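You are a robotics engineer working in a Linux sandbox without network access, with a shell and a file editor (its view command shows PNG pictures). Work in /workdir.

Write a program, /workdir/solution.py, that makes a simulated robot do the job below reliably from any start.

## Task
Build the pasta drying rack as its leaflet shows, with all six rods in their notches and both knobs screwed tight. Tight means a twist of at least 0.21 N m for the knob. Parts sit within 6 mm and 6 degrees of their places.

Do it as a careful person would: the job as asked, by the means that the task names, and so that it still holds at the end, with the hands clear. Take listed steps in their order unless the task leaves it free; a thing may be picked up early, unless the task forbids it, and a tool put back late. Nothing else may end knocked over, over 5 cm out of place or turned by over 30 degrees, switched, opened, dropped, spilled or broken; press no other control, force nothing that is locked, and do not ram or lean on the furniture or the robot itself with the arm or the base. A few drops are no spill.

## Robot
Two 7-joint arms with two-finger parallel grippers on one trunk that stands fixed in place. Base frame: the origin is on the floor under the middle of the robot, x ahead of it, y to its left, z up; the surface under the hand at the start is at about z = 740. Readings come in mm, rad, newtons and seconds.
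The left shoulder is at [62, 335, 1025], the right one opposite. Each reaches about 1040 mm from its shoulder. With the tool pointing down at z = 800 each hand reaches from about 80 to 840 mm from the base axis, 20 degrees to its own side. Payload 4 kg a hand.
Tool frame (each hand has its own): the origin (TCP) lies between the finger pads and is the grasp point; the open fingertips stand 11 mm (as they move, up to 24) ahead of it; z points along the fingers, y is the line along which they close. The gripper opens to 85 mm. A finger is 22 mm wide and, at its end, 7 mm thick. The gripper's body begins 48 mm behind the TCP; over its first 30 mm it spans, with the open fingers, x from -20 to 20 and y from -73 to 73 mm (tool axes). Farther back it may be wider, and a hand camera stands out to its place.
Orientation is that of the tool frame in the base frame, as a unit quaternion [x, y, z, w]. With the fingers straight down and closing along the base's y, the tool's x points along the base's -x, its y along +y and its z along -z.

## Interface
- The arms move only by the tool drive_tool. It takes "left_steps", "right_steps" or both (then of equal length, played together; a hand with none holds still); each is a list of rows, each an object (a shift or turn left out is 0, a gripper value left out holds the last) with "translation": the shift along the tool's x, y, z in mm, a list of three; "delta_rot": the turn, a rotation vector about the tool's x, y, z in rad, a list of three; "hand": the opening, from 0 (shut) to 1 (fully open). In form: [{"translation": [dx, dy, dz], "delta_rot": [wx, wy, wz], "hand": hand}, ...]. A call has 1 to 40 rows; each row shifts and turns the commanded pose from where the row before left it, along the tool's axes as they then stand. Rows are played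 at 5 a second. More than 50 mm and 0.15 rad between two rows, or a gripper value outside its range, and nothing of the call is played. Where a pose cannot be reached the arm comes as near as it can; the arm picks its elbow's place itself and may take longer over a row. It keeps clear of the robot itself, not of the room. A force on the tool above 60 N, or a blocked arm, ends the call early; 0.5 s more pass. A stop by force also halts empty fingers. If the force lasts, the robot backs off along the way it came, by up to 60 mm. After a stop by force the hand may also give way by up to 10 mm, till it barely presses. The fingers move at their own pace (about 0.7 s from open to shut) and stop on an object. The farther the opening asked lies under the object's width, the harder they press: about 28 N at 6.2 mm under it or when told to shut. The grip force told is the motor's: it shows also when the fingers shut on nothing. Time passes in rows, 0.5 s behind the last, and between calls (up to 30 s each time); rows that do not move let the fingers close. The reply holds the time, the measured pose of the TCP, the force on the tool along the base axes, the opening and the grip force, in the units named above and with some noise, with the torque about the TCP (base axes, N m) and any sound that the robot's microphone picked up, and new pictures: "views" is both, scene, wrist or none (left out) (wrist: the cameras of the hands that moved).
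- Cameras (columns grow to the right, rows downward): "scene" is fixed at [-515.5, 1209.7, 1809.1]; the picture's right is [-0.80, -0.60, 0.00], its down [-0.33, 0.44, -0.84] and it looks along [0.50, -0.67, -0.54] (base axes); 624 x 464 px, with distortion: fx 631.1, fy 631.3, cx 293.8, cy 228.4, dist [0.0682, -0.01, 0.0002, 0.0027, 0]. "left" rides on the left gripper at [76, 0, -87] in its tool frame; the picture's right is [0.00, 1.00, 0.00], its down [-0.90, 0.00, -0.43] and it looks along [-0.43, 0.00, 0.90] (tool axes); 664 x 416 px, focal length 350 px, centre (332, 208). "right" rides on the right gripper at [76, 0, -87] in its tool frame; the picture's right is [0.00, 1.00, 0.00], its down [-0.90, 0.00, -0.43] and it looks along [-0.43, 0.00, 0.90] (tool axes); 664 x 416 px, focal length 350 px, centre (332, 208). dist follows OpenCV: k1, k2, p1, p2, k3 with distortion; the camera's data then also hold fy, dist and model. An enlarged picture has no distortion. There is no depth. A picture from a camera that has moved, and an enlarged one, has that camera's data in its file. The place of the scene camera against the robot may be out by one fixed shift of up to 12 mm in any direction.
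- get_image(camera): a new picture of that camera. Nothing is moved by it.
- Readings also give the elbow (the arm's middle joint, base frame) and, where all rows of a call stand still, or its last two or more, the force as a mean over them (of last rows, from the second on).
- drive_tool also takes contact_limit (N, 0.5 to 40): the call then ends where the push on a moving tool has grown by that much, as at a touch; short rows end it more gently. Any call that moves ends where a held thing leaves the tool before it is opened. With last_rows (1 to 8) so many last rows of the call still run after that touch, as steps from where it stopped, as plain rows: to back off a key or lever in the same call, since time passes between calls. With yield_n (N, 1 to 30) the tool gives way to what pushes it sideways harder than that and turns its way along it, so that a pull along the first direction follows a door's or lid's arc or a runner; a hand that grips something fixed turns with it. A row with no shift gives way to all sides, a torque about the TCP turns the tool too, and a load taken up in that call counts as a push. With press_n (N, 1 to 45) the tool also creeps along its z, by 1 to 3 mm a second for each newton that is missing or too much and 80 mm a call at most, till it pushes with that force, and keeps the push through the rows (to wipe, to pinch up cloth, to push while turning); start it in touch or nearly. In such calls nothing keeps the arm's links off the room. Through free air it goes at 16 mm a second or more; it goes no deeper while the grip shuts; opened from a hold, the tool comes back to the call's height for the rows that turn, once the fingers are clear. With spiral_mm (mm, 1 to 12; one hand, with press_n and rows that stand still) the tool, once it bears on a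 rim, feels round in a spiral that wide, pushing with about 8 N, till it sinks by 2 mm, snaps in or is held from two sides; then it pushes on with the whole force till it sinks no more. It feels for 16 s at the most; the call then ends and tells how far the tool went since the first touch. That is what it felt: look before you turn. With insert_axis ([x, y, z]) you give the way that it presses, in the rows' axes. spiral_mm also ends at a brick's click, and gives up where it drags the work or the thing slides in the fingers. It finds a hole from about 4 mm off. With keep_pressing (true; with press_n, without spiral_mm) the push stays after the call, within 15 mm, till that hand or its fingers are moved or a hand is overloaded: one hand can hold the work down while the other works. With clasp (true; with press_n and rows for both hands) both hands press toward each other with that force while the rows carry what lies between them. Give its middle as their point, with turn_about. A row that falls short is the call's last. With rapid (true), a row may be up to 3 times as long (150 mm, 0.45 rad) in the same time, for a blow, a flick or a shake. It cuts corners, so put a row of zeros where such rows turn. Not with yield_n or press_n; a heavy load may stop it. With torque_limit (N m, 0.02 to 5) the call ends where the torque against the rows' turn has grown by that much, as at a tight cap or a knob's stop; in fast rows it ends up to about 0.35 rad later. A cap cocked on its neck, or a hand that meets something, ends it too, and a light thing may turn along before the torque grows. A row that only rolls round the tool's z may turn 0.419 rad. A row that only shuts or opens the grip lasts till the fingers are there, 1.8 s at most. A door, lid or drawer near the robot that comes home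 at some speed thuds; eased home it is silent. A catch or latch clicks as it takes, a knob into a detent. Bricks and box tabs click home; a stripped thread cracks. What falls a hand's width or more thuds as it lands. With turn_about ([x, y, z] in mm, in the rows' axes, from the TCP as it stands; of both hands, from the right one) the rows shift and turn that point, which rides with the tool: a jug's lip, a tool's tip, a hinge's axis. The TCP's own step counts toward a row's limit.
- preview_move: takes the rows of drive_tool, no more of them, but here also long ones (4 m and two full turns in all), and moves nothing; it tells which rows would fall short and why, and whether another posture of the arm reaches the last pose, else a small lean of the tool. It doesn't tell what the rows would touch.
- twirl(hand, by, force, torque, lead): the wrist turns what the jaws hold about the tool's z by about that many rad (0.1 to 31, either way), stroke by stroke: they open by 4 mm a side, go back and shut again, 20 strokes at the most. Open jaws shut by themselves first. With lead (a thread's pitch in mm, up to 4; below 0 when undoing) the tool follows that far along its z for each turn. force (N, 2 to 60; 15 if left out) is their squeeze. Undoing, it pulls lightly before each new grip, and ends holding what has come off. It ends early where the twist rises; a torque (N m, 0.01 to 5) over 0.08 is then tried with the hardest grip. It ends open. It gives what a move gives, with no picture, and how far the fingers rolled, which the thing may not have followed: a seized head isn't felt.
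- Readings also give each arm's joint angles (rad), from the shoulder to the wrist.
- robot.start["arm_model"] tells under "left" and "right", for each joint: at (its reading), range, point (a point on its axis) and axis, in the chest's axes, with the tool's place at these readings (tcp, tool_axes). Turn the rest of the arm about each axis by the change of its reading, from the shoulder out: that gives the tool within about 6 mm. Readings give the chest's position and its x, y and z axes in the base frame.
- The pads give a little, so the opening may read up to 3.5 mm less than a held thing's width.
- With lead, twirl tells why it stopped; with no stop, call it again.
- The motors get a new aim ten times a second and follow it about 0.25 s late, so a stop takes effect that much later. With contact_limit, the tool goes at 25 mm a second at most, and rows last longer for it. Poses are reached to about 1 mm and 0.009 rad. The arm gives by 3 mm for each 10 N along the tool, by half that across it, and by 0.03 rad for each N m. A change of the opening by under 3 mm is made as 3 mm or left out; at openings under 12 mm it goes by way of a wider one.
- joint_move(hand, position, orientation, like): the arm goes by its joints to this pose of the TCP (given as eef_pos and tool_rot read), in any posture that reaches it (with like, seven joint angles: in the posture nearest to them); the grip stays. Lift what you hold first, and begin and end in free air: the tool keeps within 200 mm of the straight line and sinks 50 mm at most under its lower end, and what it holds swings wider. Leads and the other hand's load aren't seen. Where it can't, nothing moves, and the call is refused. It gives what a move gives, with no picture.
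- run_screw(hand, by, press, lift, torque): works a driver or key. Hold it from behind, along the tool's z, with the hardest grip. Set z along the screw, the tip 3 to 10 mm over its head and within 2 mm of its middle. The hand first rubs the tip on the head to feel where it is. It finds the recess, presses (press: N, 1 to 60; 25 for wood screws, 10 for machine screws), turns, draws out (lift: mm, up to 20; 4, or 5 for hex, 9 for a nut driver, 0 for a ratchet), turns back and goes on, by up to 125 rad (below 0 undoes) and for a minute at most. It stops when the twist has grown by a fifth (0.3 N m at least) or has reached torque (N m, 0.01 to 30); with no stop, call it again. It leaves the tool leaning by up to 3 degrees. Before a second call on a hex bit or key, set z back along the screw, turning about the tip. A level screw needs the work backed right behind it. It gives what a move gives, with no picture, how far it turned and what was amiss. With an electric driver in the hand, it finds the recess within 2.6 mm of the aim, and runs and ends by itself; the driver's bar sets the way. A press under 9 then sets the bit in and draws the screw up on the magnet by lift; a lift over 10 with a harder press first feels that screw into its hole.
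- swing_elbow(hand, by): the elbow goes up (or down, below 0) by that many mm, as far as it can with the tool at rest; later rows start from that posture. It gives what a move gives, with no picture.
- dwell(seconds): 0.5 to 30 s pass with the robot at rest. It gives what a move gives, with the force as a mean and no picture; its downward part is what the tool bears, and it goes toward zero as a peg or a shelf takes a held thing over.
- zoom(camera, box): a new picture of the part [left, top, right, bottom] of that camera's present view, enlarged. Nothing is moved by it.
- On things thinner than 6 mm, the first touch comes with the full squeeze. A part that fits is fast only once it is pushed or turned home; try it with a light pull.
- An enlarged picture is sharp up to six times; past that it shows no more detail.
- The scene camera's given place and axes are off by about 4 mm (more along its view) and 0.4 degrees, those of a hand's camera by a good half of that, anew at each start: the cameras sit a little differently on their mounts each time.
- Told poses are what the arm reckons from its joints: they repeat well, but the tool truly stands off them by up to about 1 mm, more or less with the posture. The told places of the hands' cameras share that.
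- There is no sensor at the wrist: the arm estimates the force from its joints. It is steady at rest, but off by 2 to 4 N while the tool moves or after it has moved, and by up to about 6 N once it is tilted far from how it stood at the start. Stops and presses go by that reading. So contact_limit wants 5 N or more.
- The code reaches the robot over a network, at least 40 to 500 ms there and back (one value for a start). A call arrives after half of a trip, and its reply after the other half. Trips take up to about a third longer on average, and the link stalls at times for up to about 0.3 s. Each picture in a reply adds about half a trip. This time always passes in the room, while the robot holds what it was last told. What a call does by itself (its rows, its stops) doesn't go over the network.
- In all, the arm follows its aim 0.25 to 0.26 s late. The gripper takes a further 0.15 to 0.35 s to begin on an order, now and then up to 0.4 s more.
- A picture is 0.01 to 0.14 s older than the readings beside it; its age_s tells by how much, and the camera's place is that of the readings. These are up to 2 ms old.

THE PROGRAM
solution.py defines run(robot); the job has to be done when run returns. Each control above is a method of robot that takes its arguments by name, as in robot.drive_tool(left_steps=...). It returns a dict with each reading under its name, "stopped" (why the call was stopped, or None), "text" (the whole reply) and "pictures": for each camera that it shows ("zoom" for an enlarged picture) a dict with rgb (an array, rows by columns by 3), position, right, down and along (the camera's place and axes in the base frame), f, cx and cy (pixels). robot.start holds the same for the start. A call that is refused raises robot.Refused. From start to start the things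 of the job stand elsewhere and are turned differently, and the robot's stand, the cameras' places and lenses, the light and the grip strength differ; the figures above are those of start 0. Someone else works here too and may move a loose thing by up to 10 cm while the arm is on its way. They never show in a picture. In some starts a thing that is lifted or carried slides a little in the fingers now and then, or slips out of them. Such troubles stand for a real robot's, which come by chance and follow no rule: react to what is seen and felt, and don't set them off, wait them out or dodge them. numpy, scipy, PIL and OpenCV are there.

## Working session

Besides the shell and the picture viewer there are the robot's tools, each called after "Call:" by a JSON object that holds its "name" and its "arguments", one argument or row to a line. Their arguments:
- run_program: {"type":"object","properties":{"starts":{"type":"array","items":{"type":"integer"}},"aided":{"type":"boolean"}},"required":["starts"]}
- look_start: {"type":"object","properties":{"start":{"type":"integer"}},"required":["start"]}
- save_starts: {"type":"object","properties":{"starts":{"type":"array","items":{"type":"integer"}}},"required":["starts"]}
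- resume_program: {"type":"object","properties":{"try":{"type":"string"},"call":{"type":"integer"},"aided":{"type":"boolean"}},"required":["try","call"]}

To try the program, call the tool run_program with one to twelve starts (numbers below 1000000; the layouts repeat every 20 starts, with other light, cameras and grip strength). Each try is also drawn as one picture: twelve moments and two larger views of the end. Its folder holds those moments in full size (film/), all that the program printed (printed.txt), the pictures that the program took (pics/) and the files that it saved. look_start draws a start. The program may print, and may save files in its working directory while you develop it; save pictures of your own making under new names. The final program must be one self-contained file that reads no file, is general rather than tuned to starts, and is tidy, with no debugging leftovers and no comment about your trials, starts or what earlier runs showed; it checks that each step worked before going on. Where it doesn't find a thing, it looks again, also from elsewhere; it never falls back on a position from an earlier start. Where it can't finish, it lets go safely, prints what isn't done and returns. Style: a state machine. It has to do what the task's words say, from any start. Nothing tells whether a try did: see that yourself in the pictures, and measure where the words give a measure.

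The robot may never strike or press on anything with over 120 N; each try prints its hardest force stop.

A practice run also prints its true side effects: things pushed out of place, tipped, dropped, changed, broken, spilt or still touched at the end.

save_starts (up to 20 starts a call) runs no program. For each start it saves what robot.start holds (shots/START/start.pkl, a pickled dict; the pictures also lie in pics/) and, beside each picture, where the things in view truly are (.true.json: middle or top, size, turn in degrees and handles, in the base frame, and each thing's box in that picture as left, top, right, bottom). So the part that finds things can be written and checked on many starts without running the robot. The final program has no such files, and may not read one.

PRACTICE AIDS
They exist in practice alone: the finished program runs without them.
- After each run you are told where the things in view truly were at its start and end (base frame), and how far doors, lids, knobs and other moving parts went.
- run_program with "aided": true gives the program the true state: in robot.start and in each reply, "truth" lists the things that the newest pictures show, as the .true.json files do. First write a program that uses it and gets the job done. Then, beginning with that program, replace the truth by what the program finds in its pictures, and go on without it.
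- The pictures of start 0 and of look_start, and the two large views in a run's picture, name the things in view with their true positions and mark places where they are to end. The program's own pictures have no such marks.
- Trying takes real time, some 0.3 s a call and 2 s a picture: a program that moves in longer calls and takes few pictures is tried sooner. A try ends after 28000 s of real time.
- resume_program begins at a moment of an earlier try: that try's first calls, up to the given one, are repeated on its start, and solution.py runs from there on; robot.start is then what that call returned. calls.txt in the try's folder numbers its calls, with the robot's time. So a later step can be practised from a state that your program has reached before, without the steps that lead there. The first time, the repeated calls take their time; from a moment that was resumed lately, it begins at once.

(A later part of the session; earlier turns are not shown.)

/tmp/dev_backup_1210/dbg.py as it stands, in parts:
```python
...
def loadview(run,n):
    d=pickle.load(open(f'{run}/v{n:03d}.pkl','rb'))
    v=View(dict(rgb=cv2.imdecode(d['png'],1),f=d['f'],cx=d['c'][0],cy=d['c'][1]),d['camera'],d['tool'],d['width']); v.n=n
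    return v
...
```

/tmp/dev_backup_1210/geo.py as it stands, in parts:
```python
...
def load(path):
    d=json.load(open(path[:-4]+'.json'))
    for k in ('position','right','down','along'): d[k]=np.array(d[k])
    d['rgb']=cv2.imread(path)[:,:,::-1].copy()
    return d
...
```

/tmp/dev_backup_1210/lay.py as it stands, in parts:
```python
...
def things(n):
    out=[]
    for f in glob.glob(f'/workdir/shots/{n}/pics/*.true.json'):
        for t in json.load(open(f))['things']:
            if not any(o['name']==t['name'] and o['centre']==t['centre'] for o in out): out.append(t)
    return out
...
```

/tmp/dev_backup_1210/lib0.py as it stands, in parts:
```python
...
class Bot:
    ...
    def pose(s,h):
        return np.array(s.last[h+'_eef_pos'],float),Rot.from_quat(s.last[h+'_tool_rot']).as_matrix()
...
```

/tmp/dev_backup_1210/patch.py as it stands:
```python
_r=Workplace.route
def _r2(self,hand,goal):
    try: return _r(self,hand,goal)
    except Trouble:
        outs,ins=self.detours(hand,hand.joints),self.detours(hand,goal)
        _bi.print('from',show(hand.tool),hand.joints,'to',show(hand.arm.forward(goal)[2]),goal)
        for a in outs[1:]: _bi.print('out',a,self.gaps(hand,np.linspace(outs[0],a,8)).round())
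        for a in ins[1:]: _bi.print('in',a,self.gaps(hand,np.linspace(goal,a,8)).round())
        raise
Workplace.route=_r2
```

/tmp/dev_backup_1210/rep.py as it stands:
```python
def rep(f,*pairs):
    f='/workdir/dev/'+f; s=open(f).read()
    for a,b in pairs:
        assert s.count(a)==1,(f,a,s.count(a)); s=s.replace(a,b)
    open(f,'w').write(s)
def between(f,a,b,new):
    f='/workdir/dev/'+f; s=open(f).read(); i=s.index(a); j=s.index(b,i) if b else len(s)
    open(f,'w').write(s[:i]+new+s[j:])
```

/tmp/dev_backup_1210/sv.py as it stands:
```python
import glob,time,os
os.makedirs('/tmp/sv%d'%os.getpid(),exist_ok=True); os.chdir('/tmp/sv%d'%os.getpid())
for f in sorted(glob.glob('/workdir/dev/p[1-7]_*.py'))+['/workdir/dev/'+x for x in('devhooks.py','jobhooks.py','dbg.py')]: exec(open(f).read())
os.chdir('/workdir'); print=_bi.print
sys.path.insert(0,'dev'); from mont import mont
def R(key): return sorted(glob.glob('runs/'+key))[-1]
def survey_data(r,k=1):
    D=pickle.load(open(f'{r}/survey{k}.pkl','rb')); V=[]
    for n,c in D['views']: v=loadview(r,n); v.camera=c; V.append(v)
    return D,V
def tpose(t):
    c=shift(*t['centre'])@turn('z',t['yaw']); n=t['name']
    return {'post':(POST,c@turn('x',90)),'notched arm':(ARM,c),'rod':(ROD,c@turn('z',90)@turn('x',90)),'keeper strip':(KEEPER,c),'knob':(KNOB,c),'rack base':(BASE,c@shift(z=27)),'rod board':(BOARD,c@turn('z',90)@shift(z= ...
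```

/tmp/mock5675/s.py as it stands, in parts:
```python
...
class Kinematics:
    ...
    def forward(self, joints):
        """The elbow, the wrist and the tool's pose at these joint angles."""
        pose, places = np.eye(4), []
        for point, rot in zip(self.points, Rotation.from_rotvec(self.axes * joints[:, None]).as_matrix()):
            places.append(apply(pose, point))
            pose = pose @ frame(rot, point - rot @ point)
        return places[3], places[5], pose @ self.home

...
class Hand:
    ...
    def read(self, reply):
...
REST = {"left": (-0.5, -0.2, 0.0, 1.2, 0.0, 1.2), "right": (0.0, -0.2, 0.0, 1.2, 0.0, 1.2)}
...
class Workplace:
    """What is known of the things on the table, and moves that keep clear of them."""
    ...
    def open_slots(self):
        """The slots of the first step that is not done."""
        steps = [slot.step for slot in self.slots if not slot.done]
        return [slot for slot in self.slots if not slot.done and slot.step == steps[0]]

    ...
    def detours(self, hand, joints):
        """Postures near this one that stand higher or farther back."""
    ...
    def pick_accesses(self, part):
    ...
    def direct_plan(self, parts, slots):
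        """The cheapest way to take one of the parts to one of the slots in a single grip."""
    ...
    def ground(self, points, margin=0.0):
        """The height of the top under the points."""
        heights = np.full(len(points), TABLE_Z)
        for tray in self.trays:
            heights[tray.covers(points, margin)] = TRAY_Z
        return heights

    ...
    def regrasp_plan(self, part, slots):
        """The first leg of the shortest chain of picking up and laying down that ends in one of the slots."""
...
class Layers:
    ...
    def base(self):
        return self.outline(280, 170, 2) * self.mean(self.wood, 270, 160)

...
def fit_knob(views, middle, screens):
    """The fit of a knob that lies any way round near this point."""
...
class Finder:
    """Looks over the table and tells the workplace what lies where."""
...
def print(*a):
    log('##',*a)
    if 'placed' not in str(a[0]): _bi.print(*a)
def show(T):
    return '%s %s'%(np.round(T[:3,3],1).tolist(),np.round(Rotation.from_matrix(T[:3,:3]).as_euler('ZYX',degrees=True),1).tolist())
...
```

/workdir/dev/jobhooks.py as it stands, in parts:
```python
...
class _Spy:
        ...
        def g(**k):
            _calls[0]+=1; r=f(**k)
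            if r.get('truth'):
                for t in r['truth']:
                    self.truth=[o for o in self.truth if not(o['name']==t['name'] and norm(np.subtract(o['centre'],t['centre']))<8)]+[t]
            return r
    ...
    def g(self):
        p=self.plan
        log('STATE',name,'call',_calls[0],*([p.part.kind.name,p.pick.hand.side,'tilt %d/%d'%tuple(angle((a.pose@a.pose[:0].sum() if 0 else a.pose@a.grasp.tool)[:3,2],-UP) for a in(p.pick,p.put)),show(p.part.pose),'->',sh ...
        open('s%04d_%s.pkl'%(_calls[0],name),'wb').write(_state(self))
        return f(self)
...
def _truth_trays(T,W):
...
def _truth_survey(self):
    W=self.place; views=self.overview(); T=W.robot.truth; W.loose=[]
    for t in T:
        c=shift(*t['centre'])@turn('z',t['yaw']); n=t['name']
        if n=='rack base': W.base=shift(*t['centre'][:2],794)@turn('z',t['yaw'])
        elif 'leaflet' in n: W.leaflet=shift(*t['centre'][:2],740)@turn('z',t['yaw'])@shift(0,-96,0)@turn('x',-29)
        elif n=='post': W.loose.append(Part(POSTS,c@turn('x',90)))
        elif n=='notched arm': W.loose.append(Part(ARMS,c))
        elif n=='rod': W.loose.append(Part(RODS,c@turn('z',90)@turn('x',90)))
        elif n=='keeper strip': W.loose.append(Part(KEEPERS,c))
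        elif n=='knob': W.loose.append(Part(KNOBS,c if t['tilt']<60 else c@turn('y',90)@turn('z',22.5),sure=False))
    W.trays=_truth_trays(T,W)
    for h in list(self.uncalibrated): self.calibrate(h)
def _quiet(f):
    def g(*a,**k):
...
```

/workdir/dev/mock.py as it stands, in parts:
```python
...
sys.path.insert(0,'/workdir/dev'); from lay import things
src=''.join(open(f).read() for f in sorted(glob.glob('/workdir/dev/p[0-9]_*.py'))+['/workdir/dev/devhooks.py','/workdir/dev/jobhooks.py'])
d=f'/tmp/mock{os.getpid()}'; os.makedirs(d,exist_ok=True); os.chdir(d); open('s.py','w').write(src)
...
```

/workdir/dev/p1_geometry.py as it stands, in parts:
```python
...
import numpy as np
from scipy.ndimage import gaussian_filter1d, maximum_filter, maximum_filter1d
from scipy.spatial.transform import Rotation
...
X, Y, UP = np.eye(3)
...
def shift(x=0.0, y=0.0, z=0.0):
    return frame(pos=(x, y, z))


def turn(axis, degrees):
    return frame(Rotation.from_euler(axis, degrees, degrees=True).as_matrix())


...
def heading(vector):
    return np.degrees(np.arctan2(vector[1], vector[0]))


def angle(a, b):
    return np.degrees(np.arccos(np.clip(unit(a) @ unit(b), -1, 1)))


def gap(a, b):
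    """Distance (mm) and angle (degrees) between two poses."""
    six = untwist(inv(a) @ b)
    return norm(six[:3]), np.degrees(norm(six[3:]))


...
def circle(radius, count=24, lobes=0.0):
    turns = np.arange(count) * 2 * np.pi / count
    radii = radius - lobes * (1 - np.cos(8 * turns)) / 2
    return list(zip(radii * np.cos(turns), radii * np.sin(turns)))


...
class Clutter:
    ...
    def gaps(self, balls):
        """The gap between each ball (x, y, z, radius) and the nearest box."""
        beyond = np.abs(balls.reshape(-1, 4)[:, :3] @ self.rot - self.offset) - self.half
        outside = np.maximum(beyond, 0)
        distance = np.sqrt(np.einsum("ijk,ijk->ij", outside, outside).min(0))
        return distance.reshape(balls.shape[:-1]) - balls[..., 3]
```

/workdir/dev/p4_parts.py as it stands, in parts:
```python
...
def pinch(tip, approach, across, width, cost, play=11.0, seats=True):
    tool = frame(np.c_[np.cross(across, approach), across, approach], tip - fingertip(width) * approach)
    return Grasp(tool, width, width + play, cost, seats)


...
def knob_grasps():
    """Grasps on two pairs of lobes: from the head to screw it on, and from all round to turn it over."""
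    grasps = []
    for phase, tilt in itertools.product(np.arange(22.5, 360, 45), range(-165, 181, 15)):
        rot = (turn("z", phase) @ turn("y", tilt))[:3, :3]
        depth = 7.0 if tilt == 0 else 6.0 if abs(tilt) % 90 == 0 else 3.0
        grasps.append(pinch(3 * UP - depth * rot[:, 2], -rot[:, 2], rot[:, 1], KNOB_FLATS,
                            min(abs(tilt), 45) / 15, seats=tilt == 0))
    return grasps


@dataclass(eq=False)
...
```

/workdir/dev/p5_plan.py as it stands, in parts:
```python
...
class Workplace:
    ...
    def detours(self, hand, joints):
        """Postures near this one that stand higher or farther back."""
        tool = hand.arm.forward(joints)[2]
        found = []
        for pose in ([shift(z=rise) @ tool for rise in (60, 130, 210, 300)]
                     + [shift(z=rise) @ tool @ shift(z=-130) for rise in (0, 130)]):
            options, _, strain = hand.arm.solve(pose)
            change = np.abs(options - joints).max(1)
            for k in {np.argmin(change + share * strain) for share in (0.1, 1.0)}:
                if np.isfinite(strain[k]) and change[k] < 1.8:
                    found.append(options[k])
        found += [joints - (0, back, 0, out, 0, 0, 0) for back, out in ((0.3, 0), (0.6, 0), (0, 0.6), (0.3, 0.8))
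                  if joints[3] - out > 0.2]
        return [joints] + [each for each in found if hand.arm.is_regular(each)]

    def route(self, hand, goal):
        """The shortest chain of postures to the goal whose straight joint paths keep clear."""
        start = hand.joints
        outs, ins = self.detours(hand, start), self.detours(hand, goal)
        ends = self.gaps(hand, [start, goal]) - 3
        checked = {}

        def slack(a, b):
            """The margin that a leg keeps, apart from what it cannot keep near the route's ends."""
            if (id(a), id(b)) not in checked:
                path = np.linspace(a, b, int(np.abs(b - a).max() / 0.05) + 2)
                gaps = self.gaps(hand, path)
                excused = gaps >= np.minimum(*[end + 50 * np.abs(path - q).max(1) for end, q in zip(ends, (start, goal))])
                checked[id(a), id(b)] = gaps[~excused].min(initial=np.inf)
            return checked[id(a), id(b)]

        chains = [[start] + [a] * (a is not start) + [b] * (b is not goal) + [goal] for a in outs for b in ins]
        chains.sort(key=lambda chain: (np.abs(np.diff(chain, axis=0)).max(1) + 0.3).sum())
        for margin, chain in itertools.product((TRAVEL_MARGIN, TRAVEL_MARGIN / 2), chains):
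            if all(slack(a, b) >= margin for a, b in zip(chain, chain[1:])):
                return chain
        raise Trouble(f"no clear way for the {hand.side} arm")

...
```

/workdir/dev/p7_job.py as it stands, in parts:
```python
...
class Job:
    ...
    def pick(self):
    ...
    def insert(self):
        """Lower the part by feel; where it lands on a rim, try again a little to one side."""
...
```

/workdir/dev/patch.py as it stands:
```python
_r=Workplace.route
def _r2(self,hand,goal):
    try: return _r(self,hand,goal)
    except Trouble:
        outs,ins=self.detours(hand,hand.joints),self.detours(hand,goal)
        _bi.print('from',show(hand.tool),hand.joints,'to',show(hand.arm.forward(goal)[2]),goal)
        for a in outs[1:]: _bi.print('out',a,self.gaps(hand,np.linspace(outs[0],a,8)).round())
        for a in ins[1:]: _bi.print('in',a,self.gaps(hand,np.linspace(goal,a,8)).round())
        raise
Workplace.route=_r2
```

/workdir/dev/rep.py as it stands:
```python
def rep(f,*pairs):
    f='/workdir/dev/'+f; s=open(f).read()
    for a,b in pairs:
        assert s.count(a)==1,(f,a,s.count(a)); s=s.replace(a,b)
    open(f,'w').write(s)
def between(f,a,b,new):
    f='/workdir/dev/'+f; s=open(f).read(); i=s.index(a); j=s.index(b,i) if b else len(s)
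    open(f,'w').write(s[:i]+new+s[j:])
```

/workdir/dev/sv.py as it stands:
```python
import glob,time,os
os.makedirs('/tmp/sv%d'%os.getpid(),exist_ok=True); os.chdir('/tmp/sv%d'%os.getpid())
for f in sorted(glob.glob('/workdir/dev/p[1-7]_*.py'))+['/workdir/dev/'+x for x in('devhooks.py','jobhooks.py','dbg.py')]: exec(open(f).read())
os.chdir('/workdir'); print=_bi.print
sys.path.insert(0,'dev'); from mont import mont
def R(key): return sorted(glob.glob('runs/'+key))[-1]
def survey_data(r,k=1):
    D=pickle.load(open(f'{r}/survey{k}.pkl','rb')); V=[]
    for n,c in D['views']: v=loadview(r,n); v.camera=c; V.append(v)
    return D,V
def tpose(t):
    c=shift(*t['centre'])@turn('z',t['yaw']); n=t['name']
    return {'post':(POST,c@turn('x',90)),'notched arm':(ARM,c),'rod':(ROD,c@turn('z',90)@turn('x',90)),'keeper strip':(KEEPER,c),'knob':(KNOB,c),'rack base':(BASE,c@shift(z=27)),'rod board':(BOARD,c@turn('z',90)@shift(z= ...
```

```bash
cd /workdir; sed -i 's/from scipy.ndimage import gaussian_filter1d, maximum_filter, maximum_filter1d/from scipy.ndimage import gaussian_filter1d/' dev/p1_geometry.py; cat dev/lay.py; python3 - <<'EOF'
import sys; sys.path.insert(0,'dev')
from lay import things
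for t in things(6): print(t['name'],t['centre'],t['yaw'],t['tilt'])
EOF
export OMP_NUM_THREADS=1; (python3 dev/mock.py 0 2 3 5 7 8 9 10 > /tmp/m0.txt 2>&1 &); python3 dev/mock.py 11 12 13 14 16 17 18 19 | uniq -c; sleep 20; uniq -c /tmp/m0.txt
```

```text
import json,glob,numpy as np,cv2
def things(n):
    out=[]
    for f in glob.glob(f'/workdir/shots/{n}/pics/*.true.json'):
        for t in json.load(open(f))['things']:
            if not any(o['name']==t['name'] and o['centre']==t['centre'] for o in out): out.append(t)
    return out
if __name__=='__main__':
    ims=[]
    for n in range(20):
        T=things(n); s=0.33
        im=np.full((int(700*s),int(1150*s),3),255,np.uint8)
        P=lambda x,y:(int((720-y)*s*16),int((880-x)*s*16))
        cv2.line(im,P(220,720),P(220,-430),(200,200,200),1,cv2.LINE_AA,4)
        for t in T:
            a,b,c=t['size']
            if t['name']=='post': b=c
            R=np.radians(t['yaw']); ux=np.array([np.cos(R),np.sin(R)]); uy=np.array([-ux[1],ux[0]])
            pts=[np.array(t['centre'][:2])+i*a/2*ux+j*b/2*uy for i,j in((1,1),(1,-1),(-1,-1),(-1,1))]
            col={'post':(0,140,200),'notched arm':(0,0,160),'knob':(0,0,0),'rod':(0,160,0),'keeper strip':(160,0,160)}.get(t['name'],(160,100,0))
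            cv2.polylines(im,[np.array([P(*p) for p in pts])],True,col,1,cv2.LINE_AA,4)
            if t['name'] in('knob','notched arm') and t['tilt']: cv2.putText(im,str(t['tilt']),tuple(v//16+6 for v in P(*t['centre'][:2])),0,0.35,(255,0,0),1)
        cv2.putText(im,f'{n} ({len(T)})',(3,14),0,0.5,(0,0,255),1); cv2.rectangle(im,(0,0),(im.shape[1]-1,im.shape[0]-1),(0,0,0))
        ims.append(im)
        print(n,[(t['name'][:4],[int(v) for v in t['centre']],int(t['yaw']),t['tilt']) for t in T if t['name'] in('knob','notched arm')])
    cv2.imwrite('/workdir/dev/m1.png',np.vstack([np.hstack(ims[i:i+4]) for i in range(0,20,4)]))
rack base [456.0, 164.0, 767.0] 29.0 0
post [496.0, 355.0, 764.0] 90.0 90
notched arm [499.0, 485.0, 761.0] -90.0 0
keeper strip [548.0, -167.0, 763.0] 177.0 0
post [496.0, 417.0, 764.0] 90.0 90
notched arm [503.0, 588.0, 761.0] -120.0 9
keeper strip [593.0, -169.0, 763.0] 177.0 0
rod [319.0, -155.0, 764.0] -93.0 11
rod [356.0, -157.0, 764.0] -93.0 11
rod [393.0, -159.0, 764.0] -93.0 11
rod [430.0, -161.0, 764.0] -93.0 11
rod [467.0, -163.0, 764.0] -93.0 11
rod [504.0, -164.0, 764.0] -93.0 11
knob [305.0, 606.0, 755.0] 8.0 90
knob [347.0, 483.0, 760.0] -34.0 0
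rod board [460.0, -162.0, 753.0] -93.0 0
      1 The rack is built and both knobs are tight.
      1 11 sim 1107 s, calls 776, pics 151, real 49 s, built 14 /tmp/mock5802
      1 CHOOSE: no loose knob is in sight
      1 The rack is built and both knobs are tight.
      1 12 sim 1218 s, calls 805, pics 157, real 24 s, built 14 /tmp/mock5802
      7 CHOOSE: no post can be gripped so that it reaches its place
      1 Not done: post (2), notched arm (2), rod (6), keeper strip (2), knob (2)
      1 13 sim 483 s, calls 249, pics 57, real 43 s, built 0 /tmp/mock5802
      1 CHOOSE: no loose knob is in sight
      1 The rack is built and both knobs are tight.
      1 14 sim 1115 s, calls 750, pics 149, real 16 s, built 14 /tmp/mock5802
      1 The rack is built and both knobs are tight.
      1 16 sim 1022 s, calls 699, pics 140, real 10 s, built 14 /tmp/mock5802
      7 CHOOSE: no post can be gripped so that it reaches its place
      1 Not done: post (2), notched arm (2), rod (6), keeper strip (2), knob (2)
      1 17 sim 490 s, calls 252, pics 57, real 50 s, built 0 /tmp/mock5802
      7 CHOOSE: no post can be gripped so that it reaches its place
      1 Not done: post (2), notched arm (2), rod (6), keeper strip (2), knob (2)
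      1 18 sim 477 s, calls 249, pics 57, real 43 s, built 0 /tmp/mock5802
      7 CHOOSE: no post can be gripped so that it reaches its place
      1 Not done: post (2), notched arm (2), rod (6), keeper strip (2), knob (2)
      1 19 sim 466 s, calls 242, pics 57, real 40 s, built 0 /tmp/mock5802
      1 CHOOSE: no clear way for the left arm
      1 The rack is built and both knobs are tight.
      1 0 sim 1259 s, calls 813, pics 158, real 24 s, built 14 /tmp/mock5801
      1 The rack is built and both knobs are tight.
      1 2 sim 1068 s, calls 752, pics 149, real 25 s, built 14 /tmp/mock5801
      7 CHOOSE: no post can be gripped so that it reaches its place
      1 Not done: post (2), notched arm (2), rod (6), keeper strip (2), knob (2)
      1 3 sim 475 s, calls 248, pics 57, real 43 s, built 0 /tmp/mock5801
      1 CHOOSE: no knob can be gripped so that it reaches its place
      1 The rack is built and both knobs are tight.
      1 5 sim 1151 s, calls 769, pics 156, real 124 s, built 14 /tmp/mock5801
      1 CHOOSE: no clear way for the left arm
      1 The rack is built and both knobs are tight.
      1 7 sim 1245 s, calls 832, pics 161, real 59 s, built 14 /tmp/mock5801
```

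```bash
cd /workdir; python3 - <<'EOF'
import sys; sys.path.insert(0,'dev')
from rep import *
rep('jobhooks.py',("    W.trays=_truth_trays(T,W)\n","    W.trays=_truth_trays(T,W)\n    if W.leaflet is None: W.leaflet=shift(790,120,740)@turn('z',-85)@shift(0,-96,0)@turn('x',-29)\n"))
EOF
grep -n -B8 -A3 "no clear way\|no knob can" /tmp/mock5801/log.txt | grep -v jump | cut -c1-180 | head -60; cat /tmp/m0.txt | uniq -c | tail -12
```

```text
294- 901.2 inspect 3
296: 904.6 ## CHOOSE: no clear way for the left arm
297- 904.6 STATE recover call 616
298- 906.5 STATE survey call 618
--
1207- 890.0 STATE insert call 2447
1208- 893.0   descended [[0.0, 0.0, 0.0]] dt 3.0
1209- 896.4   guarded left left [0. 0. 0.] F [0 0 0]
1210- 897.2 STATE screw call 2453
1211- 927.8    STOP left torque
1212- 930.7 STATE check call 2457
1213- 934.0 ## misfit check knob [2. 0.]
1214- 934.0 STATE choose call 2462
1215: 934.0 ## CHOOSE: no knob can be gripped so that it reaches its place
1216- 934.0 STATE recover call 2462
1217- 935.9 STATE survey call 2464
--
1547- 781.3   descended [[0.0, -0.0, -0.0], [-0.0, 0.0, -0.0]] dt 3.0
1548- 783.1   guarded left left [0. 0. 0.] F [0 0 0]
1549- 787.0 STATE check call 3148
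1550- 790.3    best keeper [632, 633] [440.0, 243.7, 961.0] [86.0, 0.0, 0.0] d [0.00 0.00 0.00 0.00 0.00 0.00] sup 1.00 len 500
1551- 790.3 ## misfit check keeper strip [2. 0.]
1552- 790.3 STATE choose call 3153
1555: 799.0 ## CHOOSE: no clear way for the left arm
1556- 799.0 STATE recover call 3158
1557- 800.9 STATE survey call 3160
      1 0 sim 1259 s, calls 813, pics 158, real 24 s, built 14 /tmp/mock5801
      1 The rack is built and both knobs are tight.
      1 2 sim 1068 s, calls 752, pics 149, real 25 s, built 14 /tmp/mock5801
      7 CHOOSE: no post can be gripped so that it reaches its place
      1 Not done: post (2), notched arm (2), rod (6), keeper strip (2), knob (2)
      1 3 sim 475 s, calls 248, pics 57, real 43 s, built 0 /tmp/mock5801
      1 CHOOSE: no knob can be gripped so that it reaches its place
      1 The rack is built and both knobs are tight.
      1 5 sim 1151 s, calls 769, pics 156, real 124 s, built 14 /tmp/mock5801
      1 CHOOSE: no clear way for the left arm
      1 The rack is built and both knobs are tight.
      1 7 sim 1245 s, calls 832, pics 161, real 59 s, built 14 /tmp/mock5801
```

```bash
cd /workdir; sleep 45; sed -n 284,298p /tmp/mock5801/log.txt | cut -c1-180; sed -n 1550,1557p /tmp/mock5801/log.txt | cut -c1-180; tail -8 /tmp/m0.txt; python3 - <<'EOF'
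import sys; sys.path.insert(0,'dev')
from lay import things
for n in (0,5,7):
  for t in things(n): 
    if t['name'] in ('knob','rack base'): print(n,t['name'],t['centre'],t['yaw'],t['tilt'])
EOF
```

```text
 875.8 STATE check call 596
 879.1    best keeper [113, 114] [514.6, 66.8, 961.0] [14.0, 0.0, 0.0] d [0.00 0.00 0.00 0.00 0.00 0.00] sup 1.00 len 500
 879.1 ## misfit check keeper strip [2. 0.]
 879.1 STATE choose call 601
 881.3   jump right [541.5, -133.9, 1250.6] [89.0, -15.5, 154.7] dq 0.00 dt 2.2
 883.2   jump right [491.2, -328.6, 1425.0] [75.4, -19.1, 128.5] dq 0.00 dt 1.9
 885.2   jump left [471.1, 523.2, 1091.2] [55.5, -14.2, 171.9] dq 0.00 dt 2.0
 887.3   jump left [307.5, 442.5, 870.1] [77.4, 7.3, -160.6] dq 0.00 dt 2.0
 893.7   jump left [240.1, 507.5, 846.6] [-136.2, -26.4, -141.8] dq 0.00 dt 5.6
 900.4   jump left [303.5, 379.0, 859.1] [117.6, -36.5, -175.2] dq 0.00 dt 5.9
 901.2 inspect 3
 903.8   jump left [310.3, 228.5, 849.8] [110.3, -9.8, -145.8] dq 0.00 dt 2.6
 904.6 ## CHOOSE: no clear way for the left arm
 904.6 STATE recover call 616
 906.5 STATE survey call 618
 790.3    best keeper [632, 633] [440.0, 243.7, 961.0] [86.0, 0.0, 0.0] d [0.00 0.00 0.00 0.00 0.00 0.00] sup 1.00 len 500
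 790.3 ## misfit check keeper strip [2. 0.]
 790.3 STATE choose call 3153
 794.6   jump left [357.7, 337.7, 1031.4] [108.4, 24.5, 164.8] dq 0.00 dt 4.3
 797.2   jump left [304.2, 340.5, 864.6] [118.0, 8.9, -163.1] dq 0.00 dt 2.6
 799.0 ## CHOOSE: no clear way for the left arm
 799.0 STATE recover call 3158
 800.9 STATE survey call 3160
CHOOSE: no post can be gripped so that it reaches its place
CHOOSE: no post can be gripped so that it reaches its place
CHOOSE: no post can be gripped so that it reaches its place
CHOOSE: no post can be gripped so that it reaches its place
CHOOSE: no post can be gripped so that it reaches its place
CHOOSE: no post can be gripped so that it reaches its place
Not done: post (2), notched arm (2), rod (6), keeper strip (2), knob (2)
8 sim 473 s, calls 245, pics 57, real 51 s, built 0 /tmp/mock5801
0 rack base [403.0, 39.0, 767.0] -166.0 0
0 knob [265.0, 431.0, 760.0] -77.0 0
0 knob [245.0, 215.0, 752.0] 122.0 10
5 rack base [445.0, 125.0, 767.0] -163.0 0
5 knob [285.0, 299.0, 755.0] -84.0 90
5 knob [366.0, 522.0, 760.0] -76.0 0
7 rack base [432.0, 129.0, 767.0] -94.0 0
7 knob [287.0, 303.0, 755.0] -180.0 90
7 knob [250.0, 452.0, 760.0] -17.0 0
```

```bash
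cd /workdir; export OMP_NUM_THREADS=1; pkill -f mock.py; cat > /tmp/k3.py <<'EOF'
exec(open('/workdir/dev/sv.py').read())
VERBOSE[0]=False
out={}
for r in sorted(glob.glob('runs/01[56]_*'))[int(sys.argv[1])::2]:
    if not os.path.exists(r+'/data.pkl'): continue
    D=pickle.load(open(r+'/data.pkl','rb')); n=int(r[-2:])%20
    for t,ns in D['knobs']:
        V=[loadview(r,k) for k in ns]
        if not V or t['tilt']==0: continue
        f=fit_knob(V,np.array(t['centre'])+(14,-12,8),[])
        out[n]=f.pose
        print(n,t['centre'],t['yaw'],t['tilt'],'axis heading %.0f tilt %.0f'%(heading(f.pose[:3,2]),angle(f.pose[:3,2],UP)),'x-axis elevation %.0f'%(angle(f.pose[:3,0],UP)%45),f.pose[:3,3].round(1),'%.2f'%f.support,flush=True)
pickle.dump(out,open('/tmp/knobposes%s.pkl'%sys.argv[1],'wb'))
EOF
(python3 /tmp/k3.py 0 > /tmp/k0.txt 2>&1 &) ; python3 /tmp/k3.py 1 > /tmp/k1.txt 2>&1; sleep 8; cat /tmp/k0.txt /tmp/k1.txt; python3 - <<'EOF'
import sys,glob,pickle; sys.path.insert(0,'dev')
from lay import things
for n in range(20):
    T=things(n)
    for r in glob.glob('runs/01[568]_start*'):
        if int(r[-2:])%20==n:
            for f in ('/data.pkl','/survey1.pkl'):
                try: T=pickle.load(open(r+f,'rb'))['truth']
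                except Exception as e: pass
    print(n,len(T),[(t['centre'],t['yaw'],t['tilt']) for t in T if t['name']=='knob'])
EOF
```

```text
0 [245.0, 215.0, 752.0] 122.0 10 axis heading -123 tilt 9 x-axis elevation 8 [245.5 214.3 751.7] 0.82
3 [520.0, 602.0, 755.0] 172.0 90 axis heading 82 tilt 90 x-axis elevation 23 [520.  603.9 754.6] 0.74
6 [305.0, 606.0, 755.0] 8.0 90 axis heading 99 tilt 89 x-axis elevation 21 [304.3 606.3 755.1] 0.62
10 [292.0, 317.0, 755.0] -170.0 90 axis heading -80 tilt 89 x-axis elevation 21 [291.4 316.7 755. ] 0.75
12 [228.0, 422.0, 755.0] 103.0 90 axis heading -166 tilt 90 x-axis elevation 19 [227.5 422.7 754.7] 0.71
1 [243.0, 527.0, 755.0] -12.0 36 axis heading -172 tilt 35 x-axis elevation 33 [242.9 527.3 755. ] 0.68
4 [235.0, 311.0, 755.0] -170.0 90 axis heading -80 tilt 90 x-axis elevation 23 [234.3 311.2 755.2] 0.75
5 [285.0, 299.0, 755.0] -84.0 90 axis heading -174 tilt 90 x-axis elevation 22 [285.4 299.5 754.1] 0.78
7 [287.0, 303.0, 755.0] -180.0 90 axis heading -89 tilt 90 x-axis elevation 22 [287.3 302.9 755.3] 0.80
9 [296.0, 251.0, 755.0] 3.0 90 axis heading -87 tilt 89 x-axis elevation 22 [295.9 250.9 754.8] 0.81
11 [231.0, 520.0, 755.0] 80.0 90 axis heading 170 tilt 89 x-axis elevation 22 [231.3 520.6 754.7] 0.80
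0 18 [([265.0, 431.0, 760.0], -77.0, 0), ([245.0, 215.0, 752.0], 122.0, 10)]
1 18 [([243.0, 527.0, 755.0], -12.0, 36), ([259.0, 409.0, 760.0], 90.0, 0)]
2 18 [([299.0, 376.0, 760.0], -174.0, 0), ([250.0, 414.0, 760.0], 1.0, 0)]
3 18 [([283.0, 340.0, 760.0], 66.0, 0), ([520.0, 602.0, 755.0], 172.0, 90)]
4 18 [([285.0, 399.0, 760.0], 25.0, 0), ([235.0, 311.0, 755.0], -170.0, 90)]
5 18 [([285.0, 299.0, 755.0], -84.0, 90), ([366.0, 522.0, 760.0], -76.0, 0)]
6 18 [([305.0, 606.0, 755.0], 8.0, 90), ([347.0, 483.0, 760.0], -34.0, 0)]
7 18 [([287.0, 303.0, 755.0], -180.0, 90), ([250.0, 452.0, 760.0], -17.0, 0)]
8 18 [([258.0, 333.0, 760.0], 37.0, 0), ([266.0, 430.0, 760.0], 126.0, 0)]
9 18 [([256.0, 500.0, 760.0], -132.0, 0), ([296.0, 251.0, 755.0], 3.0, 90)]
10 18 [([270.0, 508.0, 760.0], -82.0, 0), ([292.0, 317.0, 755.0], -170.0, 90)]
11 18 [([231.0, 520.0, 755.0], 80.0, 90), ([253.0, 414.0, 760.0], 7.0, 0)]
12 18 [([228.0, 422.0, 755.0], 103.0, 90), ([301.0, 298.0, 760.0], -95.0, 0)]
13 18 [([280.0, 521.0, 760.0], -60.0, 0), ([257.0, 402.0, 760.0], 136.0, 0)]
14 18 [([280.0, 319.0, 760.0], -5.0, 0), ([261.0, 560.0, 760.0], -79.0, 0)]
15 16 [([301.0, 550.0, 760.0], -45.0, 0), ([290.0, 461.0, 760.0], -149.0, 0)]
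16 18 [([508.0, 519.0, 760.0], -132.0, 0), ([495.0, 463.0, 760.0], 14.0, 0)]
17 16 [([282.0, 367.0, 760.0], -41.0, 0), ([283.0, 449.0, 760.0], 143.0, 0)]
18 16 [([332.0, 492.0, 755.0], -84.0, 90), ([371.0, 296.0, 760.0], -150.0, 0)]
19 16 [([247.0, 572.0, 760.0], -168.0, 0), ([261.0, 454.0, 760.0], -84.0, 0)]
```

```bash
cd /workdir; export OMP_NUM_THREADS=1; cat > dev/world.py <<'EOF'
# exec after sv.py: world(n, upto) gives a Workplace of layout n with the steps below upto built
from lay import things
import types
def truth_of(n):
    T=things(n)
    for r in sorted(glob.glob('runs/01[568]_start*')):
        if int(r[-2:])%20==n:
            for f in ('/data.pkl','/survey1.pkl'):
                if os.path.exists(r+f): T=pickle.load(open(r+f,'rb'))['truth']
    return T
def world(n,upto=6):
    rb=types.SimpleNamespace(start=pickle.load(open(f'/workdir/shots/{n}/start.pkl','rb')),truth=truth_of(n))
    W=Workplace(rb); F=Finder(W); F.overview=lambda:None; F.uncalibrated=[]; _truth_survey(F)
    for s in W.slots:
        if s.step<upto:
            p=next(p for p in W.loose if p.kind is s.kind); W.loose.remove(p); p.pose=W.base@s.pose; s.part=p
    for h in W.hands: h.joints=np.r_[REST[h.side],0.]
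    return W
EOF
cat > /tmp/k4.py <<'EOF'
exec(open('/workdir/dev/sv.py').read()); exec(open('/workdir/dev/world.py').read())
P={**pickle.load(open('/tmp/knobposes0.pkl','rb')),**pickle.load(open('/tmp/knobposes1.pkl','rb'))}
for n in sorted(P)[int(sys.argv[1])::2]:
    W=world(n); k=min(W.loose,key=lambda p:gap(p.pose,P[n])[0]); k.pose=P[n]; W.loose=[k]; slots=W.open_slots()
    t=time.time(); picks=W.pick_accesses(k); out=[]
    for s in slots:
        legs=[]; k.pose=P[n]
        for i in range(4):
            p=W.direct_plan([k],[s]) or W.regrasp_plan(k,[s])
            if not p: legs.append('NONE'); break
            legs.append('%s tilt %d/%d cost %.1f/%.1f'%(p.pick.hand.side[0],*[angle((a.pose@a.grasp.tool)[:3,2],-UP) for a in(p.pick,p.put)],p.pick.cost,p.put.cost))
            if p.slot: break
            k.pose=p.put.pose
        out.append(legs)
    print(n,P[n][:3,3].round(),'%.0f'%heading(P[n][:3,2]),len(picks),'picks',out,'%.0fs'%(time.time()-t),flush=True)
EOF
(python3 /tmp/k4.py 0 > /tmp/k0.txt 2>&1 &) ; python3 /tmp/k4.py 1 > /tmp/k1.txt 2>&1; sleep 30; cat /tmp/k0.txt /tmp/k1.txt
```

```text
0 [245. 214. 752.] -123 38 picks [['r tilt 8/0 cost 0.4/0.9'], ['r tilt 8/0 cost 0.4/0.4']] 1s
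3 [520. 604. 755.] 82 14 picks [['l tilt 29/60 cost 1.8/1.8', 'l tilt 0/0 cost 0.1/0.5'], ['l tilt 29/60 cost 1.8/1.8', 'l tilt 0/0 cost 0.1/0.4']] 8s
5 [285. 300. 754.] -174 10 picks [['l tilt 30/30 cost 1.9/1.6', 'r tilt 60/30 cost 1.5/1.2', 'l tilt 0/0 cost 0.2/0.4'], ['l tilt 30/30 cost 1.9/1.6', 'r tilt 60/30 cost 1.5/1.2', 'l tilt 0/0 cost 0.2/0.5']] 70s
7 [287. 303. 755.] -89 4 picks [['l tilt 60/60 cost 2.4/1.8', 'l tilt 30/60 cost 1.8/1.8', 'l tilt 0/0 cost 0.1/0.5'], ['l tilt 60/60 cost 2.4/1.8', 'l tilt 30/60 cost 1.8/1.8', 'l tilt 0/0 cost 0.1/0.4']] 60s
1 [243. 527. 755.] -172 19 picks [['l tilt 27/30 cost 1.7/1.1', 'l tilt 0/0 cost 0.1/0.5'], ['l tilt 27/30 cost 1.7/1.1', 'l tilt 0/0 cost 0.1/0.4']] 11s
4 [234. 311. 755.] -80 2 picks [['l tilt 60/60 cost 3.2/1.9', 'l tilt 30/60 cost 1.8/1.8', 'l tilt 0/0 cost 0.2/0.4'], ['l tilt 60/60 cost 3.2/1.9', 'l tilt 30/60 cost 1.8/1.8', 'l tilt 0/0 cost 0.2/0.6']] 64s
6 [304. 606. 755.] 99 16 picks [['l tilt 59/30 cost 1.4/1.1', 'l tilt 0/0 cost 0.1/0.5'], ['l tilt 59/30 cost 1.4/1.1', 'l tilt 0/0 cost 0.1/0.4']] 9s
9 [296. 251. 755.] -87 6 picks [['r tilt 0/0 cost 1.8/1.7', 'l tilt 60/30 cost 1.4/1.1', 'l tilt 0/0 cost 0.2/0.4'], ['r tilt 0/0 cost 1.8/1.7', 'l tilt 60/30 cost 1.4/1.1', 'r tilt 0/0 cost 0.1/0.4']] 66s
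11 [231. 521. 755.] 170 8 picks [['l tilt 59/30 cost 3.3/1.2', 'l tilt 0/0 cost 0.1/0.7'], ['l tilt 59/30 cost 3.3/1.2', 'l tilt 0/0 cost 0.1/0.4']] 6s
```

```bash
cd /workdir; export OMP_NUM_THREADS=1; cat /tmp/k0.txt | tail -2; cat > /tmp/k5.py <<'EOF'
exec(open('/workdir/dev/sv.py').read()); exec(open('/workdir/dev/world.py').read())
W=world(int(sys.argv[1])); k=W.loose[0]; W.loose=[k]
for x in (225,250,290):
  for y in (220,270,320,370,420,520):
    row=[]
    for hd in range(0,180,30):
        k.pose=shift(x,y,W.ground(np.array([[x,y,0.]]))[0]+15)@turn('z',hd)@turn('y',90)@turn('z',22.5)
        p=W.pick_accesses(k); row.append('%2d/%-2d'%(sum(h.side=='left' for h,g in p),sum(h.side=='right' for h,g in p)))
    k.pose=shift(x,y,760); p=W.pick_accesses(k)
    print(x,y,' '.join(row),' upright %d/%d seats %d'%(sum(h.side=='left' for h,g in p),sum(h.side=='right' for h,g in p),sum(g.seats for h,g in p)),flush=True)
EOF
(python3 /tmp/k5.py 4 > /tmp/k0.txt 2>&1 &) ; python3 /tmp/k5.py 12 > /tmp/k1.txt 2>&1; sleep 10; paste /tmp/k0.txt /tmp/k1.txt
```

```text
7 [287. 303. 755.] -89 4 picks [['l tilt 60/60 cost 2.4/1.8', 'l tilt 30/60 cost 1.8/1.8', 'l tilt 0/0 cost 0.1/0.5'], ['l tilt 60/60 cost 2.4/1.8', 'l tilt 30/60 cost 1.8/1.8', 'l tilt 0/0 cost 0.1/0.4']] 60s
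10 [291. 317. 755.] -80 3 picks [['l tilt 60/60 cost 2.7/1.9', 'l tilt 60/30 cost 2.1/1.1', 'l tilt 0/0 cost 0.2/0.5'], ['l tilt 60/60 cost 2.7/1.9', 'l tilt 60/30 cost 2.1/1.1', 'l tilt 0/0 cost 0.2/0.4']] 67s
225 220  0/1   0/5   1/0   0/0   0/1   0/1   upright 2/7 seats 1	225 220  0/3   2/7   4/11  2/8   2/5   0/2   upright 8/26 seats 6
225 270  0/1   2/7   6/11  1/4   0/2   0/0   upright 4/9 seats 2	225 270  0/2   5/10  6/11  5/10  0/4   0/0   upright 11/23 seats 6
225 320  1/0   5/1   5/9   3/3   0/0   0/0   upright 11/11 seats 4	225 320  5/3   5/1   2/7   6/9   0/3   0/2   upright 12/16 seats 6
225 370  2/0   0/0   0/1   0/2   0/1   0/1   upright 15/11 seats 0	225 370  5/0   5/0   2/3   6/7   1/2   2/4   upright 15/11 seats 0
225 420  6/0   2/1   2/1   0/2   0/2   0/0   upright 22/3 seats 0	225 420  7/0   7/1   4/1   5/7   3/4   4/0   upright 22/5 seats 0
225 520  7/0   2/0   2/0   2/0   7/0  11/0   upright 31/2 seats 0	225 520  7/0   7/0   4/2   7/5   9/0  12/0   upright 31/2 seats 0
250 220  0/0   0/0   0/0   0/0   0/0   0/1   upright 0/1 seats 0	250 220  0/3   2/7   7/9   4/8   0/4   0/2   upright 6/21 seats 3
250 270  0/0   0/6   4/0   1/1   0/1   0/0   upright 4/6 seats 0	250 270  0/1   7/11  8/11  2/6   0/2   0/1   upright 14/26 seats 6
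250 320  0/1   0/1   4/7   3/1   0/0   0/0   upright 11/12 seats 6	250 320  2/3   2/1   0/2   0/2   0/1   1/2   upright 17/21 seats 8
250 370  7/1   7/1   7/7   5/1   1/1   2/2   upright 19/8 seats 0	250 370  2/1   2/1   2/2   0/2   0/2   2/2   upright 21/10 seats 0
250 420  7/0   7/0   7/5   7/3   3/0   6/0   upright 26/9 seats 0	250 420  2/0   2/0   2/2   0/2   0/0   2/0   upright 26/11 seats 0
250 520  9/0   9/0   9/2   9/2  13/0  16/0   upright 39/2 seats 8	250 520  2/0   2/0   2/0   2/0   7/0   9/0   upright 41/2 seats 8
290 220  0/0   0/0   0/0   0/0   0/0   0/0   upright 0/0 seats 0	290 220  0/2   1/5   6/4   1/0   0/2   0/1   upright 7/11 seats 0
290 270  0/0   1/0   3/0   2/0   0/0   0/0   upright 3/0 seats 0	290 270  0/1   2/4   1/0   0/0   0/1   0/1   upright 14/14 seats 3
290 320  0/1   1/0   1/0   4/0   0/0   0/1   upright 12/1 seats 0	290 320  7/4   7/9   8/9   5/2   0/1   1/5   upright 21/22 seats 7
290 370  7/0   7/2   7/6   7/0   4/1   4/0   upright 23/3 seats 0	290 370  7/0   7/2   7/7   7/2   5/2   4/0   upright 25/11 seats 0
290 420  7/0   7/0   7/7   7/2   8/1   6/0   upright 30/6 seats 0	290 420  7/0   7/0   7/7   7/4   9/2   6/0   upright 32/9 seats 0
290 520  9/0   9/0   9/2   9/0  15/0  16/0   upright 47/5 seats 8	290 520  9/0   9/0   9/2   9/0  15/0  16/0   upright 49/5 seats 8
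```

```bash
cd /workdir; cat > /tmp/e4.py <<'EOF'
import sys; sys.path.insert(0,'/workdir/dev')
from rep import *
rep('p4_parts.py',
('''    """Grasps on two pairs of lobes: from the head to screw it on, and from all round to turn it over."""''',
'''    """Grasps on two pairs of lobes, from the head to screw it on and from all round to turn it over; and on its faces."""'''),
('''                            min(abs(tilt), 45) / 15, seats=tilt == 0))
''','''                            min(abs(tilt), 45) / 15, seats=tilt == 0))
    for (x, y), flip in itertools.product(circle(1.0), (1, -1)):
        grasps.append(pinch(-6 * np.array([x, y, 0]), -np.array([x, y, 0]), flip * UP, 20.0, 3.0, seats=False))
'''))
rep('p5_plan.py',
('''        found += [joints - (0, back, 0, out, 0, 0, 0) for back, out in ((0.3, 0), (0.6, 0), (0, 0.6), (0.3, 0.8))
                  if joints[3] - out > 0.2]
''','''        found += [joints - (0, back, 0, out, 0, 0, 0) for back, out in ((0.3, 0), (0.6, 0), (0, 0.6), (0.3, 0.8), (0.6, 0.4))
                  if joints[3] - out > 0.2]
'''),
('''        chains = [[start] + [a] * (a is not start) + [b] * (b is not goal) + [goal] for a in outs for b in ins]
''','''        tall = [np.r_[REST[hand.side], end[6]] for end in (start, goal)]
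        chains = [[start] + [a] * (a is not start) + between + [b] * (b is not goal) + [goal]
                  for a in outs for b in ins for between in ([], tall)]
'''))
EOF
python3 /tmp/e4.py; export OMP_NUM_THREADS=1; sed -i 's/for y in (220,270,320,370,420,520)/for y in (270,320,370,420)/' /tmp/k5.py; python3 /tmp/k5.py 4;  (python3 dev/mock.py 0 7 3 6 8 9 > /tmp/m0.txt 2>&1 &); python3 dev/mock.py 13 17 18 19 10 | uniq -c; sleep 20; uniq -c /tmp/m0.txt
```

```text
225 270  1/3   2/7   6/11  1/4   1/8   6/10  upright 4/9 seats 2
225 320  3/5   5/2   5/10  4/5   6/3   5/10  upright 11/11 seats 4
225 370  2/0   0/0   0/1   5/3   0/2   0/1   upright 15/11 seats 0
225 420  6/0   2/1   3/1   5/2   0/2   0/0   upright 22/3 seats 0
250 270  2/0   0/7   4/1   1/2   0/7   4/1   upright 4/6 seats 0
250 320  4/2   0/1   4/7   3/1   0/0   5/8   upright 11/12 seats 6
250 370 11/2  10/2  10/10 11/1   7/3   8/11  upright 19/8 seats 0
250 420 13/1  12/1  12/5  13/3   9/0  12/4   upright 26/9 seats 0
290 270  3/0   1/0   3/0   2/0   0/0   3/0   upright 3/0 seats 0
290 320  3/1   1/0   1/0   4/0   0/0   2/1   upright 12/1 seats 0
290 370 13/1  10/3  13/6  15/2  12/5  12/7   upright 23/3 seats 0
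290 420 15/1  15/1  14/7  15/2  16/3  14/7   upright 30/6 seats 0
      1 The rack is built and both knobs are tight.
      1 13 sim 1062 s, calls 733, pics 144, real 32 s, built 14 /tmp/mock5939
      1 The rack is built and both knobs are tight.
      1 17 sim 1081 s, calls 758, pics 149, real 37 s, built 14 /tmp/mock5939
      1 The rack is built and both knobs are tight.
      1 18 sim 1104 s, calls 770, pics 150, real 55 s, built 14 /tmp/mock5939
      1 The rack is built and both knobs are tight.
      1 19 sim 1033 s, calls 722, pics 144, real 18 s, built 14 /tmp/mock5939
      1 The rack is built and both knobs are tight.
      1 10 sim 1147 s, calls 764, pics 148, real 46 s, built 14 /tmp/mock5939
      1 CHOOSE: no clear way for the left arm
      1 The rack is built and both knobs are tight.
      1 0 sim 1271 s, calls 819, pics 158, real 39 s, built 14 /tmp/mock5938
      1 The rack is built and both knobs are tight.
      1 7 sim 1153 s, calls 782, pics 151, real 58 s, built 14 /tmp/mock5938
      1 The rack is built and both knobs are tight.
      1 3 sim 1102 s, calls 754, pics 147, real 55 s, built 14 /tmp/mock5938
      1 The rack is built and both knobs are tight.
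      1 6 sim 1170 s, calls 767, pics 149, real 55 s, built 14 /tmp/mock5938
```

```bash
cd /workdir; grep -n -B6 -m1 "no clear way" /tmp/mock5938/log.txt | cut -c1-150; cat > /tmp/p1.py <<'EOF'
_route=Workplace.route
def _r2(self,hand,goal):
    try: return _route(self,hand,goal)
    except Trouble:
        _bi.print('start',hand.joints,'goal',goal,'ends',self.gaps(hand,[hand.joints,goal]),show(hand.tool),show(hand.arm.forward(goal)[2]))
        for q in (hand.joints,goal):
            for d in self.detours(hand,q): _bi.print('   ',d,self.gaps(hand,np.linspace(q,d,8)).round(), self.gaps(hand,np.linspace(d,np.r_[REST[hand.side],d[6]],8)).round())
            _bi.print()
        raise SystemExit
Workplace.route=_r2
EOF
cp /tmp/p1.py dev/patch.py; export OMP_NUM_THREADS=1; PATCH=dev/patch.py python3 dev/mock.py 0
```

```text
290- 885.2   jump left [471.1, 523.2, 1091.2] [55.5, -14.2, 171.9] dq 0.00 dt 2.0
291- 887.3   jump left [307.5, 442.5, 870.1] [77.4, 7.3, -160.6] dq 0.00 dt 2.0
292- 893.7   jump left [240.1, 507.5, 846.6] [-136.2, -26.4, -141.8] dq 0.00 dt 5.6
293- 900.4   jump left [303.5, 379.0, 859.1] [117.6, -36.5, -175.2] dq 0.00 dt 5.9
294- 901.2 inspect 3
295- 903.8   jump left [310.3, 228.5, 849.8] [110.3, -9.8, -145.8] dq 0.00 dt 2.6
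296: 904.6 ## CHOOSE: no clear way for the left arm
start [ 0.19  0.65  0.    1.88 -0.18  1.22 -2.05] goal [ 1.85  0.5   0.36  2.37  0.48  0.77 -2.62] ends [52.29 31.45] [310.3, 228.5, 849.8] [110.3, -9.8, -145.8] [195.4, 167.6, 848.6] [39.3, -37.0, -178.4]
    [ 0.19  0.65  0.    1.88 -0.18  1.22 -2.05] [52. 52. 52. 52. 52. 52. 52. 52.] [ 52.  68. 105. 144. 228. 232. 210. 183.]
    [ 0.19  0.54 -0.    1.82 -0.18  1.38 -2.08] [52. 53. 54. 54. 55. 57. 60. 64.] [ 64.  91. 117. 162. 241. 226. 207. 183.]
    [ 0.19  0.43 -0.    1.73 -0.17  1.58 -2.12] [52. 53. 54. 59. 68. 74. 75. 81.] [ 81. 112. 148. 189. 235. 221. 205. 183.]
    [-0.11  0.37 -0.42  1.58 -0.11  1.79 -2.3 ] [ 52.  50.  55.  65.  69.  85. 105. 126.] [126. 147. 179. 214. 232. 217. 201. 183.]
    [-0.03  0.62 -0.28  1.51 -0.04  1.62 -2.22] [52. 48. 47. 48. 49. 51. 58. 70.] [ 70. 102. 130. 189. 246. 231. 208. 183.]
    [-0.19  0.55 -0.59  1.26 -0.    1.97 -2.4 ] [ 52.  44.  46.  53.  57.  75. 101. 129.] [129. 150. 190. 228. 249. 227. 205. 183.]
    [-0.03  0.51 -0.31  1.26 -0.08  1.97 -2.27] [ 52.  46.  49.  58.  61.  77.  99. 126.] [126. 153. 198. 239. 244. 225. 205. 183.]
    [ 0.19  0.35  0.    1.88 -0.18  1.22 -2.05] [52. 53. 53. 55. 59. 66. 69. 69.] [ 69.  86. 120. 182. 230. 218. 203. 183.]
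    [ 0.19  0.65  0.    1.28 -0.18  1.22 -2.05] [ 52.  33.  17.   1.  -4. -12.  -5.  30.] [ 30.  83. 132. 142. 168. 211. 210. 183.]
    [ 0.19  0.35  0.    1.08 -0.18  1.22 -2.05] [ 52.  32.  16.   9.  16.  79. 128. 106.] [106. 113. 130. 156. 191. 218. 203. 183.]

    [ 1.85  0.5   0.36  2.37  0.48  0.77 -2.62] [31. 31. 31. 31. 31. 31. 31. 31.] [ 31. -15. -15.  13.  95. 225. 216. 183.]
    [ 1.98  0.34  0.5   2.3   0.42  0.99 -2.48] [31. 31. 31. 30. 28. 27. 27. 25.] [ 25. -10.  -4.  57. 131. 227. 216. 183.]
    [ 2.3   0.19  0.83  2.19  0.39  1.24 -2.36] [31. 28. 24. 19. 12. 13. 16. 22.] [ 22.  16.  44. 105. 170. 234. 217. 183.]
    [ 2.9   0.54  2.01  1.78  0.16  1.6  -1.52] [31. 11. -7. -4. -5. -7.  2. -1.] [ -1.  19.  71. 127. 187. 223. 223. 183.]
    [ 2.72  0.75  2.13  1.78 -0.    1.58 -1.21] [ 31.   6. -14.  -7. -12. -13. -14.  -2.] [ -2.  20.  33.  97. 173. 218. 223. 183.]
    [ 2.14  0.34  0.49  2.07  0.3   1.27 -2.49] [ 31.  22.  13.   4.  -5. -13. -22. -29.] [-29.  22.  35.  94. 161. 228. 217. 183.]
    [ 2.48  0.17  0.85  1.82  0.32  1.67 -2.34] [ 31.  17.   5.  -6. -15. -23. -27. -31.] [-31.  29. 104. 165. 221. 236. 219. 183.]
    [ 1.85  0.2   0.36  2.37  0.48  0.77 -2.62] [31. 35. 38. 39. 39. 38. 40. 41.] [ 41.  -7.   0.  75. 149. 229. 213. 183.]
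    [ 1.85  0.5   0.36  1.77  0.48  0.77 -2.62] [31. 23. 17. 13.  9.  6.  4.  3.] [  3.  10.  68. 114. 187. 199. 216. 183.]
    [ 1.85  0.2   0.36  1.57  0.48  0.77 -2.62] [31. 26. 23. 23. 24. 26. 17. -4.] [ -4.  59. 132. 189. 201. 219. 213. 183.]

0 sim 905 s, calls 616, pics 118, real 14 s, built 12 /tmp/mock5963
```

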